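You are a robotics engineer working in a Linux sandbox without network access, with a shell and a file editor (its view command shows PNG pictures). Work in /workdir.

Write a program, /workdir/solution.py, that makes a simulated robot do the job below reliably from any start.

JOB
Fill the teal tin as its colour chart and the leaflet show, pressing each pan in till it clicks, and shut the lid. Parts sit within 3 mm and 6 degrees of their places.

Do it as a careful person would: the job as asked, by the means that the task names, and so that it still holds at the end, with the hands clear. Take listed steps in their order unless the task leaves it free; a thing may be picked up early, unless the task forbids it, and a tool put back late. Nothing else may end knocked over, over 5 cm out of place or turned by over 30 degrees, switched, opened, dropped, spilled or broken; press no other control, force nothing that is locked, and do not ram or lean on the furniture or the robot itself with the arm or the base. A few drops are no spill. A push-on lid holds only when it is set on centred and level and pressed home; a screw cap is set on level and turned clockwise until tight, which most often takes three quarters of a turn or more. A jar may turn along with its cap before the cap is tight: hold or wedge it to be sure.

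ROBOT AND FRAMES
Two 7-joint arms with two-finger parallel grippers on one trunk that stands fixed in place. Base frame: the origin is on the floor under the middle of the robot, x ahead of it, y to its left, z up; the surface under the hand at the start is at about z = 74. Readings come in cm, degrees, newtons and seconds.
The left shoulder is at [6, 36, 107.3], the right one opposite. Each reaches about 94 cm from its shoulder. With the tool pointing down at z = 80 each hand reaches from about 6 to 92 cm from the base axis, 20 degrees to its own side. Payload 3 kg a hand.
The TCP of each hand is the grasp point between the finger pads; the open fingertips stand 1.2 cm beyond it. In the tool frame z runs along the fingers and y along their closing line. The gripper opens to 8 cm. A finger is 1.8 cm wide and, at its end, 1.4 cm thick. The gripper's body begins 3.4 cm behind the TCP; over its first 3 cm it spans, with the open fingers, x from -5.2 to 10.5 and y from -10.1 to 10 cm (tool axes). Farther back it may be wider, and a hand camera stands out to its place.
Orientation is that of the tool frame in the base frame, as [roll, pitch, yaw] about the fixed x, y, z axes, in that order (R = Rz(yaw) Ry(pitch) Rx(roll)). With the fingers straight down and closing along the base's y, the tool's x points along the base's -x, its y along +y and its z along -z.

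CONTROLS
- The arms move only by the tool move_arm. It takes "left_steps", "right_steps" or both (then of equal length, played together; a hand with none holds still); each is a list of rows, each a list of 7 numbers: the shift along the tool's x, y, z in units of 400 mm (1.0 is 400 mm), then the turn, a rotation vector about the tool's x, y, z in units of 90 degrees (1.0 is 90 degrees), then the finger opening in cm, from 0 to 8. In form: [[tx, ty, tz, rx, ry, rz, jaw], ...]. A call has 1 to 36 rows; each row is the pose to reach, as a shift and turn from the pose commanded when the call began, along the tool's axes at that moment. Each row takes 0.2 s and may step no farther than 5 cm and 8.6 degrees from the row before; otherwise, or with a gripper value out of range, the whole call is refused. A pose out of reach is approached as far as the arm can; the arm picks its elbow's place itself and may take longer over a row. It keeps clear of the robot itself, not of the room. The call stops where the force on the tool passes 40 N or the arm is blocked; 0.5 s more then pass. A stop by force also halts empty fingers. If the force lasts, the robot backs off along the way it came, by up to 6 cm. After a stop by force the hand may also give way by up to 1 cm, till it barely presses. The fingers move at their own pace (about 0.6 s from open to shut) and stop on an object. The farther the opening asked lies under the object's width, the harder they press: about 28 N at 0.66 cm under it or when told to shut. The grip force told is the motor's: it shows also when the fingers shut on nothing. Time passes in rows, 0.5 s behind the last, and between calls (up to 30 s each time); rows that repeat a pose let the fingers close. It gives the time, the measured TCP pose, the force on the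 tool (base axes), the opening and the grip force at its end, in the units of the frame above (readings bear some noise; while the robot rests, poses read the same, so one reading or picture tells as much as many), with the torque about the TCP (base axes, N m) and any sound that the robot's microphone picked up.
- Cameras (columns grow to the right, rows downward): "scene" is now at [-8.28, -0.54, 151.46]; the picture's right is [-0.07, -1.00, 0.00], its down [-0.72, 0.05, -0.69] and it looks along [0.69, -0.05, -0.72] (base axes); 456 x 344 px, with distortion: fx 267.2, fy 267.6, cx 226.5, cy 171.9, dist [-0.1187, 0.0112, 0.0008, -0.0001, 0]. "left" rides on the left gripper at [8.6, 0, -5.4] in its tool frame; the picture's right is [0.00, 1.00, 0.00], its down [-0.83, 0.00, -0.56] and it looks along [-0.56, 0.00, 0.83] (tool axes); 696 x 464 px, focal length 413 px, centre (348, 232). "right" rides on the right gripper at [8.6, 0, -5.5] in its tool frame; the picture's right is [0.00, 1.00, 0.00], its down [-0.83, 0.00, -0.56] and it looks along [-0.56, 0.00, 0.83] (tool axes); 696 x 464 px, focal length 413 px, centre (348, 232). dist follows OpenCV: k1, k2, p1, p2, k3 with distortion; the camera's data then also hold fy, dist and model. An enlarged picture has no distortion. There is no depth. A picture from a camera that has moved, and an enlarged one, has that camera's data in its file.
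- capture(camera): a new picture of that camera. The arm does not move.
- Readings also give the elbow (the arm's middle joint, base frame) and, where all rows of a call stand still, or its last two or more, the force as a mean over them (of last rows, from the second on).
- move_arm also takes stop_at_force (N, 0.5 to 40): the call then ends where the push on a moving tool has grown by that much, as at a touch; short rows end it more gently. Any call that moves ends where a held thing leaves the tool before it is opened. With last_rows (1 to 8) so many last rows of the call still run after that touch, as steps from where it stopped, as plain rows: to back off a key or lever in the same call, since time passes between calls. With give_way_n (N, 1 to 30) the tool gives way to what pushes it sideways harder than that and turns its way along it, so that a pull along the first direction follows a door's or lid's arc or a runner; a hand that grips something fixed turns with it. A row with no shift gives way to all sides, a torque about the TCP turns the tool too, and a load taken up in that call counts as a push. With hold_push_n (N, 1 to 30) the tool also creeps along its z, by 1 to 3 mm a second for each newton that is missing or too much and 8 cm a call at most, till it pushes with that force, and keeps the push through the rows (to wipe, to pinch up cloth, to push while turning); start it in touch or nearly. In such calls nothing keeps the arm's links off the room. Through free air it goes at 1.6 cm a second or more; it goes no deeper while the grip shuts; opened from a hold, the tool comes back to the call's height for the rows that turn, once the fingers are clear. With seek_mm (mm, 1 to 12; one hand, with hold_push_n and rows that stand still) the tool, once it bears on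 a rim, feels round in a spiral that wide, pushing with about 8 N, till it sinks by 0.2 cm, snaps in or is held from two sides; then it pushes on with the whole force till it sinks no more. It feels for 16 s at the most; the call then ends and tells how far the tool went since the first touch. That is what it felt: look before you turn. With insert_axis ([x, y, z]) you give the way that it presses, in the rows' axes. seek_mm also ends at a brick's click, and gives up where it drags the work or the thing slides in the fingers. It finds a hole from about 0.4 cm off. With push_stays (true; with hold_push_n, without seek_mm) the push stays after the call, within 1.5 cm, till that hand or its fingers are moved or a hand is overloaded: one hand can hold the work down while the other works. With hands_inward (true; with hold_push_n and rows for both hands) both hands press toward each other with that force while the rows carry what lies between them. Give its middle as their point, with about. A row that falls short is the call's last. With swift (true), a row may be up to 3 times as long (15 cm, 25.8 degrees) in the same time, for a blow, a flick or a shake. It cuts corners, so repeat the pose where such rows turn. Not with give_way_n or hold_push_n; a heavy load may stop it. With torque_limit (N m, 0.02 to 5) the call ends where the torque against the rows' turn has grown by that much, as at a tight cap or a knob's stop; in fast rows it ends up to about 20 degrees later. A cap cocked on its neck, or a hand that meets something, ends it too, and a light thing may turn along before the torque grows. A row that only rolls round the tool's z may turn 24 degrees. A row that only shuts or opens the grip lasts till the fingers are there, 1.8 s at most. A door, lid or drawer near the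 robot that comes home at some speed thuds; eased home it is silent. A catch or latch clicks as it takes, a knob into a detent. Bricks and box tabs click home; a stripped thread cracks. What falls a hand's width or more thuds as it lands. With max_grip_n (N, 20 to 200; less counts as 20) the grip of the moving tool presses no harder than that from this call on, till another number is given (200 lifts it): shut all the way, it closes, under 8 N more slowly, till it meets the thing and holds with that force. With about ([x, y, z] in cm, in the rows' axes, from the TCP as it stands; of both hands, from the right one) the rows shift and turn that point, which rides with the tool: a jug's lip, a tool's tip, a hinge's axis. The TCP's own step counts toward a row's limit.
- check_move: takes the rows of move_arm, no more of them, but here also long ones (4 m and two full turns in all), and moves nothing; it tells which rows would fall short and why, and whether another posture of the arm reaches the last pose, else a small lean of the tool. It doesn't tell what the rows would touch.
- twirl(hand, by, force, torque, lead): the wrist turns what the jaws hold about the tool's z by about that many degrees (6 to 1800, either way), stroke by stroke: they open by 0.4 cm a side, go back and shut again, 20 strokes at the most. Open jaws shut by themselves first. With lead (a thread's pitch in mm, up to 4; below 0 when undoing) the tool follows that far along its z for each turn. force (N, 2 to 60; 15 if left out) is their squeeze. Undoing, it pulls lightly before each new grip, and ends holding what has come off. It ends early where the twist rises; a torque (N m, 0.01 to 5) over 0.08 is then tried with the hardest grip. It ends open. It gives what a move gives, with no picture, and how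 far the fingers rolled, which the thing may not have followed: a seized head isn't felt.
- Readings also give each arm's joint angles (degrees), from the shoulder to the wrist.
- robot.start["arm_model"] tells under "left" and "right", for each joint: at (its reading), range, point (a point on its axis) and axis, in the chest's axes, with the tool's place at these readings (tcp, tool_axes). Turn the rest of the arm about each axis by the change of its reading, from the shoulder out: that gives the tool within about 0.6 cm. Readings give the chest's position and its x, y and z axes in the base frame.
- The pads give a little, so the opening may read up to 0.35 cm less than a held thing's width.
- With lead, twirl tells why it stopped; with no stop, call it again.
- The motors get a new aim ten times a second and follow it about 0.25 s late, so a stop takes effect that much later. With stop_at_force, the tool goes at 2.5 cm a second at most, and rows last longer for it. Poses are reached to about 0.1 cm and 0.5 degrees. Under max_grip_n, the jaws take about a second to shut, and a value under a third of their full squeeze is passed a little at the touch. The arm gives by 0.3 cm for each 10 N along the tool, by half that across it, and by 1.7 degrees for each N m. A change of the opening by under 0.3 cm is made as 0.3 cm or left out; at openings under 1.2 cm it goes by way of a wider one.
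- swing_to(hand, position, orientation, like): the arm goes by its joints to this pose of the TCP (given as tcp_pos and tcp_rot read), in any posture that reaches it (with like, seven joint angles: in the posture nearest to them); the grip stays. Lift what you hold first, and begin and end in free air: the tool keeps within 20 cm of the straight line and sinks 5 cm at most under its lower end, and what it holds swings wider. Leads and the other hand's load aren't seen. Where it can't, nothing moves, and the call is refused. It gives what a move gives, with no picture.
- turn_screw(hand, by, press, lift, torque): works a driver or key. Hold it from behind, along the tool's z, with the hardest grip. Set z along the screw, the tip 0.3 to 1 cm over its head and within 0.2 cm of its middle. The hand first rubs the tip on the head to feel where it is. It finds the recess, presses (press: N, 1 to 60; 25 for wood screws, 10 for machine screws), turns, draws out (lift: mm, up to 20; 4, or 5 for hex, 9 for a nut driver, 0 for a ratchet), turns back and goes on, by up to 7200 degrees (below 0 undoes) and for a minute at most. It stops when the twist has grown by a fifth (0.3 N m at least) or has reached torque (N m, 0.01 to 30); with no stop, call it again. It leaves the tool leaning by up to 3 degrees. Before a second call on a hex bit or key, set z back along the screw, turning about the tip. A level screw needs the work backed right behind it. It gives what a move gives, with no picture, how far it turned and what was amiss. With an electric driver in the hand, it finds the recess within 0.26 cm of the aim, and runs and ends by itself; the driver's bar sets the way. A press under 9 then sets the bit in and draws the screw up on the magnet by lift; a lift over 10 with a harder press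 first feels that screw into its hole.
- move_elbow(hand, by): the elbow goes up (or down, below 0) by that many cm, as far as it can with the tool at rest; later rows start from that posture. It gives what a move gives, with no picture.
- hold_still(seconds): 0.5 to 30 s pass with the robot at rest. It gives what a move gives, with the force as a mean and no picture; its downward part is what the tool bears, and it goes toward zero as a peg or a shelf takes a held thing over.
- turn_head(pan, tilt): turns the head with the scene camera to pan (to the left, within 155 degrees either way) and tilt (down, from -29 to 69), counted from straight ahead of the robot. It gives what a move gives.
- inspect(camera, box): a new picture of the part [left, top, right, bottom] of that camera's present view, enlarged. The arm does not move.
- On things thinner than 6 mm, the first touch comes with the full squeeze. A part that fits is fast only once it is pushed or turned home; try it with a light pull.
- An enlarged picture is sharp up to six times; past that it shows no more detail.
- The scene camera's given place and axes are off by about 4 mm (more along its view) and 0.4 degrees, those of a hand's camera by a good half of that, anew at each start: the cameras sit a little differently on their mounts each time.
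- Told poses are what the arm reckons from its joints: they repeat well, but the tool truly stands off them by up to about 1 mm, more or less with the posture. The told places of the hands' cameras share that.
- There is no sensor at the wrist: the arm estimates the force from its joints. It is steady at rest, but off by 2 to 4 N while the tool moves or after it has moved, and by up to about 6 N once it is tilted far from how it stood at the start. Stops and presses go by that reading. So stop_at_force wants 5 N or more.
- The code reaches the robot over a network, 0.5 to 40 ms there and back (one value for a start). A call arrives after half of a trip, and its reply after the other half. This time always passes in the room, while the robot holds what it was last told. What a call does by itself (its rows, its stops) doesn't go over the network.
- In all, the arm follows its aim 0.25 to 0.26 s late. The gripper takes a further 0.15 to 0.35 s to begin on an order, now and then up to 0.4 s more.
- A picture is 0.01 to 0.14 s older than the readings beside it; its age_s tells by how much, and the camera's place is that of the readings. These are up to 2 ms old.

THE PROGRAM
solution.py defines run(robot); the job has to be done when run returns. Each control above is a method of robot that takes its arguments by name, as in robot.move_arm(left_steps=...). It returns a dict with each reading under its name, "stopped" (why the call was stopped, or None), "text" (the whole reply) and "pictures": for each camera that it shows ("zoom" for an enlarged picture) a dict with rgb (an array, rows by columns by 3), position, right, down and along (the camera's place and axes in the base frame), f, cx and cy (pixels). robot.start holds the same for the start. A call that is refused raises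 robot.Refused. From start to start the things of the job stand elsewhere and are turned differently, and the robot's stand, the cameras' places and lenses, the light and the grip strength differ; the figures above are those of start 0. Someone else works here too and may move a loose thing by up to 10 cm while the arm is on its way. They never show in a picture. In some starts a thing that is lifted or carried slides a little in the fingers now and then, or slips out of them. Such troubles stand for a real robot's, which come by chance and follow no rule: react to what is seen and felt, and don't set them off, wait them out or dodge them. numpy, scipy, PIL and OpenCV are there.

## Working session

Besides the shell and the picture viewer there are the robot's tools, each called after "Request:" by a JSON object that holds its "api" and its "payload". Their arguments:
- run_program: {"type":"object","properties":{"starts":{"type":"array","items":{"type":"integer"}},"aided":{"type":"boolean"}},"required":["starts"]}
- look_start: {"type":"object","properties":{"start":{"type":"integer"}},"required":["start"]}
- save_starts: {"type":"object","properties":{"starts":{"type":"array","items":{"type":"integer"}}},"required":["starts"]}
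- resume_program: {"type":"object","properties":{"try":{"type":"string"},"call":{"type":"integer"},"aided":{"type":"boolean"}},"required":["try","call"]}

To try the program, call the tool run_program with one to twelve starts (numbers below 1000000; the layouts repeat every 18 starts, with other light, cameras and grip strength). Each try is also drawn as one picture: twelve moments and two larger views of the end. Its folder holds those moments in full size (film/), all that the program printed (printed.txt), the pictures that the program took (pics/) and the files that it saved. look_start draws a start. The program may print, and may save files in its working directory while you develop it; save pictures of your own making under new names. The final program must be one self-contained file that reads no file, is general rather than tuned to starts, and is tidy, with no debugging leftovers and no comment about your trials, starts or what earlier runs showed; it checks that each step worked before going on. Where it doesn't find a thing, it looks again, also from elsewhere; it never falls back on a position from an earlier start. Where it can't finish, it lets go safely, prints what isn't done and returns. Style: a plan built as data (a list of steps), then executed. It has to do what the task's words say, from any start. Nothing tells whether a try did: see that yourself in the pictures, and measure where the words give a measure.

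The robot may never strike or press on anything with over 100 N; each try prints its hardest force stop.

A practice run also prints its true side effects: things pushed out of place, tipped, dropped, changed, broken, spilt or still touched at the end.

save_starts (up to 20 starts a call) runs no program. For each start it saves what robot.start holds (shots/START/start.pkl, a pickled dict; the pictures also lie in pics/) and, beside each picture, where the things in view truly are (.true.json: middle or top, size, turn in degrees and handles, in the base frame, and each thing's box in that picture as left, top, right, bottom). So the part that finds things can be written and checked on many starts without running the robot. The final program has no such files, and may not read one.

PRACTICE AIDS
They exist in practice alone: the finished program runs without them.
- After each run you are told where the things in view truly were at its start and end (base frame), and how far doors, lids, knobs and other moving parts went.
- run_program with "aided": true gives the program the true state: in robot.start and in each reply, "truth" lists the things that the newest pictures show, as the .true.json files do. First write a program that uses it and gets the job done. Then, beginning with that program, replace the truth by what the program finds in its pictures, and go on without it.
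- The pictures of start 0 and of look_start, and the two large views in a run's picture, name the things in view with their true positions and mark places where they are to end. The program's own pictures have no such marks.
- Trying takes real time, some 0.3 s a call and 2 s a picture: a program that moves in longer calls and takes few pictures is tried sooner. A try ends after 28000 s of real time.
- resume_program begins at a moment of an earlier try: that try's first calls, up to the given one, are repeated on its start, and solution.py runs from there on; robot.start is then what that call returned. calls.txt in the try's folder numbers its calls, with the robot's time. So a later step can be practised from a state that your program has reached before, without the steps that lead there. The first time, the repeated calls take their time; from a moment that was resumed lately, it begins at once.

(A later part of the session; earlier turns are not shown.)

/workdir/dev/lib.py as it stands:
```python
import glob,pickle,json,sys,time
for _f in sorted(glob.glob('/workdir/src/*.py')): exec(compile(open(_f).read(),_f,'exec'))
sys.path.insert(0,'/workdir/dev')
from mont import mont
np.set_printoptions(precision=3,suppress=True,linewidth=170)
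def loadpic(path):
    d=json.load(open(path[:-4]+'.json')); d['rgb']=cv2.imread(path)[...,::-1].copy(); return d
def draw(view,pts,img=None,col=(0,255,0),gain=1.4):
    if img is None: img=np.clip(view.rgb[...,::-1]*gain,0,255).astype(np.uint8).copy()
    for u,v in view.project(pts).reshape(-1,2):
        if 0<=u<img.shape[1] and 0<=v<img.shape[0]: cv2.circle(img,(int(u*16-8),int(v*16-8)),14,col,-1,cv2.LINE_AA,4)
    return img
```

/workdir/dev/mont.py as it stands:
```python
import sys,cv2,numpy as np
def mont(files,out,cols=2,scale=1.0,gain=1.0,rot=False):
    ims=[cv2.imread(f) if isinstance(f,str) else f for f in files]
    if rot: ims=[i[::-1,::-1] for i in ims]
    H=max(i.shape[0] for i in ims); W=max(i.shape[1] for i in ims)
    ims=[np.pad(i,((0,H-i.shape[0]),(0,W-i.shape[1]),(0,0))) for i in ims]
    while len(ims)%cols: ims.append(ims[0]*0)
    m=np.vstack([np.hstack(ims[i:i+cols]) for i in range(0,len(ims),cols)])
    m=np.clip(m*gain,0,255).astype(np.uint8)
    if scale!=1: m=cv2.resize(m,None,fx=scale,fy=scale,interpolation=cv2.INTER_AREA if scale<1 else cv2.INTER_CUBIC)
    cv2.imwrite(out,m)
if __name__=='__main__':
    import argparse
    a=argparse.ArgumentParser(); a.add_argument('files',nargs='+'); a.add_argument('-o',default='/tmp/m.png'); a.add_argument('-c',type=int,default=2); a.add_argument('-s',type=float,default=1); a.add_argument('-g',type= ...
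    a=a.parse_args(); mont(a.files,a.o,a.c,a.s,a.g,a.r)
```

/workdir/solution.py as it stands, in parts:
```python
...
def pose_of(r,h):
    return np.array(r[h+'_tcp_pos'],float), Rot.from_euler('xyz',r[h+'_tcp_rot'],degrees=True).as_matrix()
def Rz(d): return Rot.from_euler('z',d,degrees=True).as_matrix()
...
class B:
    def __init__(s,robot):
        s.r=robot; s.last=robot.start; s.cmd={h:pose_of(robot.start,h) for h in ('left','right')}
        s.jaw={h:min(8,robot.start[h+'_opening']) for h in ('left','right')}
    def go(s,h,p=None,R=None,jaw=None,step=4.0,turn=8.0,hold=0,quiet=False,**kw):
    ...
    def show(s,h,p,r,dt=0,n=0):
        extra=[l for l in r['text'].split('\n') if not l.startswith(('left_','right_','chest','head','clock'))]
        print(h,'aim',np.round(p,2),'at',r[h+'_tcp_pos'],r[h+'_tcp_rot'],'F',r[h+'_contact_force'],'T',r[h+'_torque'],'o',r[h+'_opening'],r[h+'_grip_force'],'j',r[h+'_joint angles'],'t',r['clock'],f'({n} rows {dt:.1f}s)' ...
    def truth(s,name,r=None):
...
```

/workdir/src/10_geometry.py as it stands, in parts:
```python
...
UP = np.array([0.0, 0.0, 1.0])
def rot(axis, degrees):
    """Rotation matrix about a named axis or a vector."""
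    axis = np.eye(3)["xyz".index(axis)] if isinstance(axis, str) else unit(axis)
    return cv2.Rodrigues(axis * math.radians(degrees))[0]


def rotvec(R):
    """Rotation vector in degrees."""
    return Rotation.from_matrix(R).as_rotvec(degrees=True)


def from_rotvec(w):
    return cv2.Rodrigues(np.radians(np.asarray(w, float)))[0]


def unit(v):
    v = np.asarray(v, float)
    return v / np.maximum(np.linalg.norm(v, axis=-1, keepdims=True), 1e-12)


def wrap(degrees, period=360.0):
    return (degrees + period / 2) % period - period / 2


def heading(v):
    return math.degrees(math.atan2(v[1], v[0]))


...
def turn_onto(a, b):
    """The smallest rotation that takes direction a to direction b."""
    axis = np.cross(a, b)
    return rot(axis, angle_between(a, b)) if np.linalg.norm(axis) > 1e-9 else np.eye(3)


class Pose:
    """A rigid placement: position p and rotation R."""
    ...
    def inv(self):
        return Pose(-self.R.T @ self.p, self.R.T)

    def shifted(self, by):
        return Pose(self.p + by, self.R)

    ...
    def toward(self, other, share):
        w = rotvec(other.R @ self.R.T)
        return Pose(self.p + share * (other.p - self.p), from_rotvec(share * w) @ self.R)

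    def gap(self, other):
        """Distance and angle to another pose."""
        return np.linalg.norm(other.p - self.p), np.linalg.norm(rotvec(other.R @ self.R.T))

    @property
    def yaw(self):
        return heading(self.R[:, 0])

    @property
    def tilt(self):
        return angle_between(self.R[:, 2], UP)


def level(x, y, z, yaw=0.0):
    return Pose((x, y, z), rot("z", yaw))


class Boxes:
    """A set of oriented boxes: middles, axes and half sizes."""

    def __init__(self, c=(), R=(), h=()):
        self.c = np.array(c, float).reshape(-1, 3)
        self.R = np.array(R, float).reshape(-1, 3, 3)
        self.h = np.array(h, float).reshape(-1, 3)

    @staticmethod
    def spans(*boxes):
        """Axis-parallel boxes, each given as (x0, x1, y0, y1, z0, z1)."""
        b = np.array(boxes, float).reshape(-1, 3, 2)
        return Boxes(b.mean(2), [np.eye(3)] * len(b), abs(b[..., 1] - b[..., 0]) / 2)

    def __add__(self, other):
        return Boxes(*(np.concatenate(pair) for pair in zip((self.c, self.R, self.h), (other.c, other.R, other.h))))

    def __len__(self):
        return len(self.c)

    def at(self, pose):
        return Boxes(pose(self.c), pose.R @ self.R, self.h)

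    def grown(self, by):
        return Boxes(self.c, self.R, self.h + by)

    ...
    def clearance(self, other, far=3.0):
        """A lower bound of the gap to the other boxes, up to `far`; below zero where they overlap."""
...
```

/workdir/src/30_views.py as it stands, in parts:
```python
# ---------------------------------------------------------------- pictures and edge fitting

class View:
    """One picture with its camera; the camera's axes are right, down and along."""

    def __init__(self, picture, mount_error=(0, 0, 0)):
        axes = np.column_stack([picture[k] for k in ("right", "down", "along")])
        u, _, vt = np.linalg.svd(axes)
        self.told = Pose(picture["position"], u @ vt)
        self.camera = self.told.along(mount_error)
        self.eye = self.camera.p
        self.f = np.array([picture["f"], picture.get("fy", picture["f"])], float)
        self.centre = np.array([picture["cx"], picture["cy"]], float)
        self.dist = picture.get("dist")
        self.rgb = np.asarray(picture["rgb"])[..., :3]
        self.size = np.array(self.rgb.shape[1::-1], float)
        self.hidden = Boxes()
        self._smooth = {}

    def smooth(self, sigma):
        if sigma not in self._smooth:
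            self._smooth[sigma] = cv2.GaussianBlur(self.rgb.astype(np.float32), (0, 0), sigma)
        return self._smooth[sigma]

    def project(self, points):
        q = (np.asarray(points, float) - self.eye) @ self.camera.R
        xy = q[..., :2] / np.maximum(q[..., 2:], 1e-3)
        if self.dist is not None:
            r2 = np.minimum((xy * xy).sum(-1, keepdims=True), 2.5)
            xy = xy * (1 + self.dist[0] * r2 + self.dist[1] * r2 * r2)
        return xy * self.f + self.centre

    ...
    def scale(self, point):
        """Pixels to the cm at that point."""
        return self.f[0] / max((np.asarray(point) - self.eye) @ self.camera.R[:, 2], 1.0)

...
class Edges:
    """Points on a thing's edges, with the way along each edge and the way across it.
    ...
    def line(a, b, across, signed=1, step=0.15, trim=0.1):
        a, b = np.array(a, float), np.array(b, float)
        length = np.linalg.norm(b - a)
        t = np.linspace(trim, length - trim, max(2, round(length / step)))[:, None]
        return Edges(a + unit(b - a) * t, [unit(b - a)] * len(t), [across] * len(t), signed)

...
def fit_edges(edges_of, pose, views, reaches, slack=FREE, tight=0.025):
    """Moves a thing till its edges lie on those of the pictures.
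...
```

```bash
cd /workdir; python3 - <<'E'
s=open('src/30_views.py').read()
old=s[s.index('    def __init__(self, picture, mount_error'):s.index('        self.f = np.array')]
new='''    def __init__(self, picture):
        u, _, vt = np.linalg.svd(np.column_stack([picture[k] for k in ("right", "down", "along")]))
        self.camera = Pose(picture["position"], u @ vt)
'''
s=s.replace(old,new)
s=s.replace('''    def smooth(self, sigma):''','''    @property
    def eye(self):
        return self.camera.p

    def box(self, point, width):
        """The part of this picture that shows `width` cm round a point."""
        half = self.size / 2 * np.clip(width * self.scale(point) / self.size[0], 1 / 6, 1)
        middle = np.clip(self.project(point), half, self.size - half)
        return [float(x) for x in (*(middle - half), *(middle + half))]

    def smooth(self, sigma):''')
open('src/30_views.py','w').write(s)
E
cat > src/50_arm.py <<'E'
# ---------------------------------------------------------------- the arms

class Trouble(Exception):
    """Something did not go as meant; the step is taken up again from what is then seen."""


DOWN = np.diag([-1.0, 1.0, -1.0])
TIP = 1.2
WIDE = 8.0
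LENS = Pose((8.58, 0.0, -5.5), np.column_stack([(0, 1, 0), unit((-0.827, 0, -0.562)), unit((-0.562, 0, 0.827))]))
PALM = Boxes.spans((-3.2, 3.2, -10.2, 10.2, -10.0, -3.4), (-5.3, -3.0, -1.8, 1.8, -8.5, -3.5),
                   (3.0, 10.6, -1.4, 1.4, -10.0, -3.4), (-5.5, 5.5, -5.5, 5.5, -27.0, -10.0))
WRIST = Boxes.spans((-6.0, 6.0) * 3)


def fingers(jaw):
    return Boxes.spans(*((-x, x, side * jaw / 2, side * (jaw / 2 + y), *z) for side in (-1, 1)
                         for x, y, z in ((0.92, 1.42, (-0.6, TIP)), (1.05, 2.7, (-3.5, -0.6)))))


def finger_edges(jaw):
    """Edges of the finger pads that the hand's camera sees, in the tool frame."""
    edges = Edges()
    for side, (x, y), (tip_x, tip_z), (top_y, top_z) in ((-1, (0.917, 0.957), (0.869, 0.974), (0.817, -0.613)),
                                                         (1, (0.914, 0.930), (0.626, 1.179), (0.788, -0.617))):
        def at(px, py, pz):
            return px, side * (jaw / 2 + py), pz
        fine = dict(step=0.05, trim=0.0)
        edges += Edges.line(at(x, y, -0.4), at(x, y, 0.8), (0, side, 0), **fine)
        edges += Edges.line(at(tip_x, 0.25, tip_z), at(tip_x, 0.8, tip_z), (0, 0, 1), signed=0, **fine)
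        edges += Edges.line(at(0.6, top_y, top_z), at(-0.6, top_y, top_z), (0, side, 0), **fine)
    return edges


def tool(yaw, pitch=0.0, roll=0.0):
    """Fingers down with the camera looking toward `yaw`; pitch swings the fingertips that way too."""
    return rot("z", yaw) @ rot("y", -pitch) @ rot("x", roll) @ DOWN


class Arm:
    """One arm: its reach, its moves and its camera."""

    def __init__(self, robot, side):
        self.robot, self.side = robot, side
        self.read(robot.start)
        self.jaw = WIDE
        self.lens = LENS.p
        self.frame = View(robot.start["pictures"][side])
        model = robot.start["arm_model"][side]
        chest = Pose(robot.start["chest position"], np.transpose(robot.start["chest axes"]))
        joints, last_axis = chest(model["point"]), chest.R @ model["axis"][6]
        self.shoulder = joints[1]
        self.span = np.linalg.norm(joints[3] - joints[1]) + np.linalg.norm(joints[4] - joints[3])
        self.length = (chest(model["tcp"]) - joints[5]) @ self.pose.R[:, 2]
        self.offset = np.linalg.norm(np.cross(joints[6] - joints[5], last_axis))
        self.twist_range = np.ptp(model["range"][6]) / 2
        self.twist_middle = 0.0
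        sense = -np.sign(last_axis @ self.pose.R[:, 2])
        self.twist_middle = self.posture(self.pose)[1] + sense * (np.mean(model["range"][6]) - model["at"][6])
        self.rest = Pose(self.shoulder + (31, 8 * np.sign(self.shoulder[1]), 0), DOWN)

    def read(self, reply):
        self.reply = reply
        angles = reply[self.side + "_tcp_rot"]
        self.pose = Pose(reply[self.side + "_tcp_pos"], Rotation.from_euler("xyz", angles, degrees=True).as_matrix())
        self.opening = reply[self.side + "_opening"]
        self.lift = reply[self.side + "_contact_force"][2]

    # --- what it can do

    def posture(self, pose):
        """Where the wrist stands for a tool pose, and how far the last joint is off its middle."""
        z = pose.R[:, 2]
        head = pose.p - self.length * z
        out = head - self.shoulder
        out = unit(out - (out @ z) * z)
        return head - self.offset * out, wrap(heading(-out @ pose.R) - self.twist_middle)

    def reaches(self, pose, spare=0.0):
        wrist, twist = self.posture(pose)
        stretch = np.linalg.norm(wrist - self.shoulder)
        return 28 < stretch < self.span - 1.2 - spare and abs(twist) < self.twist_range - 12 - 3 * spare

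    def body(self, poses, jaw, load=Boxes()):
        """The room that the hand, its load and the wrist take at these poses."""
        hand = PALM + fingers(jaw) + load
        return Boxes.union([hand.at(p) for p in poses] + [WRIST.at(Pose(self.posture(p)[0], p.R)) for p in poses])

    def between(self, a, b, step=4.0, turn=7.5):
        """Poses from a on to b, turning the way round that the wrist allows."""
        lean_a, lean_b = (turn_onto(-UP, p.R[:, 2]) for p in (a, b))
        yaw_a, yaw_b = (heading(-(lean.T @ p.R)[:, 0]) for lean, p in ((lean_a, a), (lean_b, b)))
        by_wrist = self.posture(b)[1] - self.posture(a)[1]
        sweep = by_wrist + wrap(yaw_b - yaw_a - by_wrist)
        lean_a, lean_b = rotvec(lean_a), rotvec(lean_b)
        turning = abs(sweep) + np.linalg.norm(lean_b - lean_a)
        count = max(1, math.ceil(np.linalg.norm(b.p - a.p) / step), math.ceil(turning / turn))
        return [Pose(a.p + s * (b.p - a.p), from_rotvec(lean_a + s * (lean_b - lean_a)) @ tool(yaw_a + s * sweep))
                for s in np.arange(1, count + 1) / count]

    def route(self, goal, obstacles, jaw, load):
        """The lowest free way to the goal, as corner poses."""
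        start = self.pose
        ends = min(self.body([p], jaw, load).clearance(obstacles) for p in (start, goal))
        margin = min(0.9, ends - 0.05)
        for rise in (0, 2, 4.5, 8, 12, 17, 23):
            top = max(start.p[2], goal.p[2]) if rise == 0 else min(start.p[2], goal.p[2]) + rise
            a, b = (p.shifted(UP * max(0.0, top - p.p[2])) for p in (start, goal))
            middle = self.between(a, b, step=np.linalg.norm(b.p - a.p) / 1.9 + 1e-3, turn=1e3)[0]
            detours = [[], [Pose(a.p, b.R)], [Pose(b.p, a.R)]]
            detours += [[middle.shifted(by)] for by in ((-9, 0, 0), (0, 9, 0), (0, -9, 0), (-18, 0, 0))]
            for detour in detours:
                corners = [start, a, *detour, b, goal]
                poses = [p for leg in zip(corners, corners[1:]) for p in self.between(*leg, step=1.5)]
                if (all(self.reaches(p, -0.8) for p in poses if p.gap(start)[0] > 2)
                        and self.body(poses, jaw, load).clearance(obstacles, 1.0) >= margin):
                    return corners[1:]
        raise Trouble(f"the {self.side} hand finds no free way")

    # --- moving

    def play(self, poses, **options):
        """Sends poses, given in the tool's present frame, as the rows of one call."""
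        rows = [[float(x) for x in (*(p.p / 40), *(rotvec(p.R) / 90), self.jaw)] for p in poses]
        self.read(self.robot.move_arm(**{self.side + "_steps": rows}, **options))
        return self.reply["stopped"]

    def follow(self, poses, **options):
        """Runs through poses in free air and comes to rest at the last."""
        poses, here = poses + poses[-1:], self.pose
        for first in range(0, len(poses), 20):
            rows = poses[first:first + 20]
            if self.play([here.inv() @ p for p in rows], **options):
                raise Trouble(f"the {self.side} hand was {self.reply['stopped'].split(';')[0]}")
            here = rows[-1]

    def move(self, goal, within=0.25, step=4.0, **options):
        """Straight to a pose."""
        for _ in range(3):
            self.follow(self.between(self.pose, goal, step), **options)
            if self.pose.gap(goal)[0] < within and self.pose.gap(goal)[1] < 1.0:
                return
        if self.pose.gap(goal)[0] > 0.5 or self.pose.gap(goal)[1] > 3.0:
            raise Trouble(f"the {self.side} hand does not get to its place")

    def travel(self, goal, obstacles, load=Boxes(), jaw=None):
        """To a pose round all obstacles; an empty hand may set its fingers on the way."""
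        jaw = self.jaw if jaw is None else jaw
        poses, here = [], self.pose
        for corner in self.route(goal, obstacles, max(jaw, self.opening) if not len(load) else self.opening, load):
            if max(here.gap(corner)) > 0.05:
                poses += poses[-1:] + self.between(here, corner)
                here = corner
        self.jaw = jaw
        self.follow(poses or [goal])
        if self.pose.gap(goal)[0] > 0.4 or self.pose.gap(goal)[1] > 1.5:
            if self.pose.gap(goal)[0] > 3.0:
                raise Trouble(f"the {self.side} hand does not get to its place")
            self.move(goal)

    def nudge(self, shift, step=0.3, **options):
        """Shifts the commanded pose by a vector in base axes; tells whether the move was stopped."""
        count = max(1, math.ceil(np.linalg.norm(shift) / step))
        shares = np.minimum(np.arange(1, count + 3) / count, 1)
        return self.play([Pose(s * (shift @ self.pose.R)) for s in shares], **options)

    def grip(self, jaw):
        self.jaw = float(np.clip(jaw, 0, WIDE))
        for _ in range(3):
            before = self.opening
            self.play([Pose()] * 3)
            if abs(self.opening - self.jaw) < 0.2 or abs(self.opening - before) < 0.05:
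                return
            if self.jaw == 0 and self.reply[self.side + "_grip_force"] > 15:
                return

    def heard(self, *sounds):
        lines = [line for line in self.reply["text"].splitlines() if line.startswith("heard")]
        return any(sound in line for line in lines for sound in sounds)

    # --- looking

    def see(self, point=None, width=None, box=None):
        """A picture from the hand's camera: all of its view, a box of it, or `width` cm round a point."""
        if point is not None:
            self.frame.camera = self.pose @ LENS
            box = self.frame.box(point, width)
        box = box or [0.0, 0.0, *map(float, self.frame.size)]
        view = View(self.robot.inspect(camera=self.side, box=box)["pictures"]["zoom"])
        view.tool = Pose(self.pose.p, view.camera.R @ LENS.R.T)
        view.camera = Pose(view.tool(self.lens), view.camera.R)
        view.hidden = fingers(self.opening).grown(0.08).at(view.tool)
        return view

    def find_lens(self):
        """Measures where the camera truly sits, from how it sees the fingers."""
        self.grip(WIDE)
        edges = finger_edges(self.opening)
        views = [self.see(self.pose((0.5, side * (self.opening / 2 + 0.6), 0.3)), 4.6) for side in (-1, 1)]
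        for view in views:
            view.camera, view.hidden = Pose(self.lens, LENS.R), Boxes()
        tries = [fit_edges(lambda *_: edges, Pose(start), views, (0.35, 0.15, 0.06), (0.3,) * 3 + (0.01,) * 3)
                 for start in itertools.product((-0.2, 0.2), repeat=3)]
        best = max(tries, key=lambda fit: fit.score)
        if best.score > 0.5:
            self.lens = self.lens - best.pose.p
        return best.score > 0.5


E
python3 - <<'E'
s=open('/workdir/src/10_geometry.py').read()
old=s[s.index('    def __add__(self, other):\n        return Boxes'):s.index('    def __len__')]
new='''    @staticmethod
    def union(sets):
        sets = [Boxes(), *sets]
        return Boxes(*(np.concatenate([getattr(b, field) for b in sets]) for field in "cRh"))

    def __add__(self, other):
        return Boxes.union([self, other])

'''
open('/workdir/src/10_geometry.py','w').write(s.replace(old,new))
E
cat > /tmp/e.py <<'E'
import pickle
def run(robot):
    arms={s:Arm(robot,s) for s in ('left','right')}; out={'start':robot.start,'lens':{}, 'views':[]}
    log=open('log.txt','w')
    for a in arms.values():
        ok=a.find_lens(); out['lens'][a.side]=(ok,a.lens); print(a.side,ok,a.lens.round(3),a.twist_middle,a.span,a.length,a.offset,file=log)
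        a.travel(a.rest,Boxes()); print(a.reply[a.side+'_joint angles'],a.reply[a.side+'_elbow'],file=log)
    r=robot.inspect(camera='scene',box=[0,0,456,344]); out['scene']=[View(r['pictures']['zoom'])]; T={t['name']:t for t in r['truth']}
    for t in robot.start['truth']: T.setdefault(t['name'],t)
    out['truth']=T
    tin=np.array(T['teal tin']['centre']); full=View(robot.start['pictures']['scene'])
    br=np.array(T['travel brush']['centre']); c=br+(-9.4,25,-1.7)
    for d,w in (((0,24,0),55),((0,-24,0),55),((24,0,12),62)):
        out['scene'].append(View(robot.inspect(camera='scene',box=full.box(c+d,w))['pictures']['zoom']))
    for side,d in (('left',25.5),('right',0),('right',-25)):
        a=arms[side]; P=c+(0,d,0.5)
        for k,(daz,tilts) in enumerate(((0,(20,30,40,50)),(70 if side=='right' else -70,(30,40)))):
            az=heading(P-a.shoulder)+daz
            for tilt in tilts:
                R=tool(az,tilt-34.2); cam=P-34*(R@LENS.R[:,2]); g=Pose(cam-R@LENS.p,R)
                if a.reaches(g): break
            else: continue
            a.travel(g,Boxes()); print(side,d,k,tilt,a.pose.gap(g),a.posture(g)[1],a.reply[side+'_joint angles'],file=log)
            vs=[a.see()]+[a.see(box=[x,y,x+380,y+253]) for x in (60,256) for y in (20,190)][:(4 if k==0 else 0)]
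            out['views'].append((side,d,k,vs))
        if side=='left': a.travel(a.rest,Boxes())
    def pack(v): return dict(p=v.camera.p,R=v.camera.R,f=v.f,centre=v.centre,rgb=v.rgb,hid=(v.hidden.c,v.hidden.R,v.hidden.h))
    out['scene']=[pack(v) for v in out['scene']]; out['views']=[(s,d,k,[pack(v) for v in vs]) for s,d,k,vs in out['views']]
    out.pop('start'); pickle.dump(out,open('out.pkl','wb'))
E
cat src/*.py /tmp/e.py > solution.py; df -h /workdir | tail -1
```

```text
/dev/vda        252G  1.8G   80G   3% /
```

Request:
{"api": "run_program", "payload": {"starts": [1], "aided": true}}

```text
start 1: the program ran to its end; ended at 35 s after 49 calls; force stops 0; side effects: none; picture: runs/009_start1/film.png
truly, at the start (base frame, cm): teal tin middle [56.6, -0.7, 74.8], turned -92.0 degrees; white eraser middle [53.4, -29.1, 75.4], turned 47.0 degrees; travel brush middle [64.9, -25.8, 76.2], turned -95.0 degrees; large green pan middle [47.9, 33.8, 75.4], turned -113.0 degrees; large red pan middle [56.9, 21.5, 75.4], turned 165.0 degrees; large grey pan middle [48.7, 20.4, 75.4], turned -97.0 degrees; large blue pan middle [58.6, 32.3, 75.4], turned -92.0 degrees; large yellow pan middle [56.2, 27.4, 75.4], turned 65.0 degrees; large brown pan middle [56.9, 14.3, 75.1], turned 95.0 degrees; large pink pan middle [64.6, 29.3, 75.4], turned 61.0 degrees; large black pan middle [65.5, 24.5, 75.4], turned -97.0 degrees; large teal pan middle [47.1, 27.1, 75.4], turned -173.0 degrees; large purple pan middle [48.0, -29.1, 75.4], turned 19.0 degrees; large beige pan middle [47.7, -21.2, 75.4], turned 20.0 degrees; large orange pan middle [58.6, -34.5, 75.4], turned 16.0 degrees; round gold pan middle [59.8, -20.3, 75.4], turned 119.0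 degrees
truly, at the end (base frame, cm): teal tin middle [56.6, -0.7, 74.8], turned -92.0 degrees; white eraser middle [53.4, -29.1, 75.4], turned 47.0 degrees; travel brush middle [64.9, -25.8, 76.2], turned -95.0 degrees; large green pan middle [47.9, 33.8, 75.4], turned -113.0 degrees; large red pan middle [56.9, 21.5, 75.4], turned 165.0 degrees; large grey pan middle [48.7, 20.4, 75.4], turned -97.0 degrees; large blue pan middle [58.6, 32.3, 75.4], turned -92.0 degrees; large yellow pan middle [56.2, 27.4, 75.4], turned 65.0 degrees; large brown pan middle [56.9, 14.3, 75.1], turned 95.0 degrees; large pink pan middle [64.6, 29.3, 75.4], turned 61.0 degrees; large black pan middle [65.5, 24.5, 75.4], turned -97.0 degrees; large teal pan middle [47.1, 27.1, 75.4], turned -173.0 degrees; large purple pan middle [48.0, -29.1, 75.4], turned 19.0 degrees; large beige pan middle [47.7, -21.2, 75.4], turned 20.0 degrees; large orange pan middle [58.6, -34.5, 75.4], turned 16.0 degrees; round gold pan middle [59.8, -20.3, 75.4], turned 119.0 degrees
```

```bash
cd /workdir; cat runs/009_start1/log.txt; cat >> dev/lib.py <<'E'
def unpack(d):
    v=View(dict(position=d['p'],right=d['R'][:,0],down=d['R'][:,1],along=d['R'][:,2],f=d['f'][0],fy=d['f'][1],cx=d['centre'][0],cy=d['centre'][1],rgb=d['rgb']))
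    v.hidden=Boxes(*d['hid']); return v
def truthpose(t): return level(*t['centre'],t['yaw'])
E
python3 - <<'E'
exec(open('dev/lib.py').read())
he=pickle.load(open('dev/he.pkl','rb')); print({k:v[0] for k,v in he.items()})
o=pickle.load(open('runs/009_start1/out.pkl','rb'))
ims=[cv2.resize(v['rgb'][...,::-1],(615,464)) for v in o['scene']]+[vs[0]['rgb'][...,::-1] for s,d,k,vs in o['views']]
mont(ims[:9],'/tmp/m.png',3,0.85,1.3)
E
```

```text
left True [ 8.757 -0.168 -5.53 ] -44.95475317224792 71.93586476218704 20.700000000000003 8.79726344798069
[-4.3, -42.9, -9.3, 156.4, -6.9, 66.3, -8.3] [-9.59, 36.2, 136.01]
right True [ 8.869 -0.11  -5.687] 45.712343090730926 71.93179187662187 20.709999999999994 8.79766901221096
[-2.1, -43.3, -11.3, 156.4, -8.4, 66.5, -7.1] [-9.88, -37.01, 135.82]
left 25.5 0 20 (np.float64(0.08832556939071153), np.float64(0.23728802523182568)) 44.95475317224793 [8.6, -1.5, 4.4, 129.8, -0.1, 65.9, 0.1]
left 25.5 1 30 (np.float64(0.06158635249566652), np.float64(0.30514527631919475)) -34.17775903514695 [5.8, -3.6, -1.9, 136.7, -5.4, 47.7, -75.2]
right 0 0 20 (np.float64(0.15880046592051447), np.float64(0.1394384387247225)) -45.71234309073094 [21.9, 15.2, 14.5, 108.3, -3.8, 71.3, 2.7]
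right 0 1 30 (np.float64(0.09722702370241502), np.float64(0.15986316230624725)) 31.882396713008774 [11.6, 12.5, 17.4, 116.4, -9.8, 53.1, -70.8]
right -25 0 20 (np.float64(0.08229116633313353), np.float64(0.23712302133991478)) -45.71234309073094 [4.1, -1.8, 7.5, 130.4, 0.1, 65.5, -0.1]
right -25 1 30 (np.float64(0.07012241982886754), np.float64(0.32486466197677943)) 33.46927336080813 [1.8, -3.9, 0.9, 137.0, -5.4, 47.9, -75.0]
{(1, 'right'): array([ 8.879, -0.007, -5.676]), (1, 'left'): array([ 8.737, -0.127, -5.544]), (4, 'right'): array([ 8.629, -0.253, -5.589]), (4, 'left'): array([ 8.581,  0.055, -5.313]), (17, 'right'): array([ 8.723, -0.185, -5.258]), (17, 'left'): array([ 8.692, -0.134, -5.909])}
```

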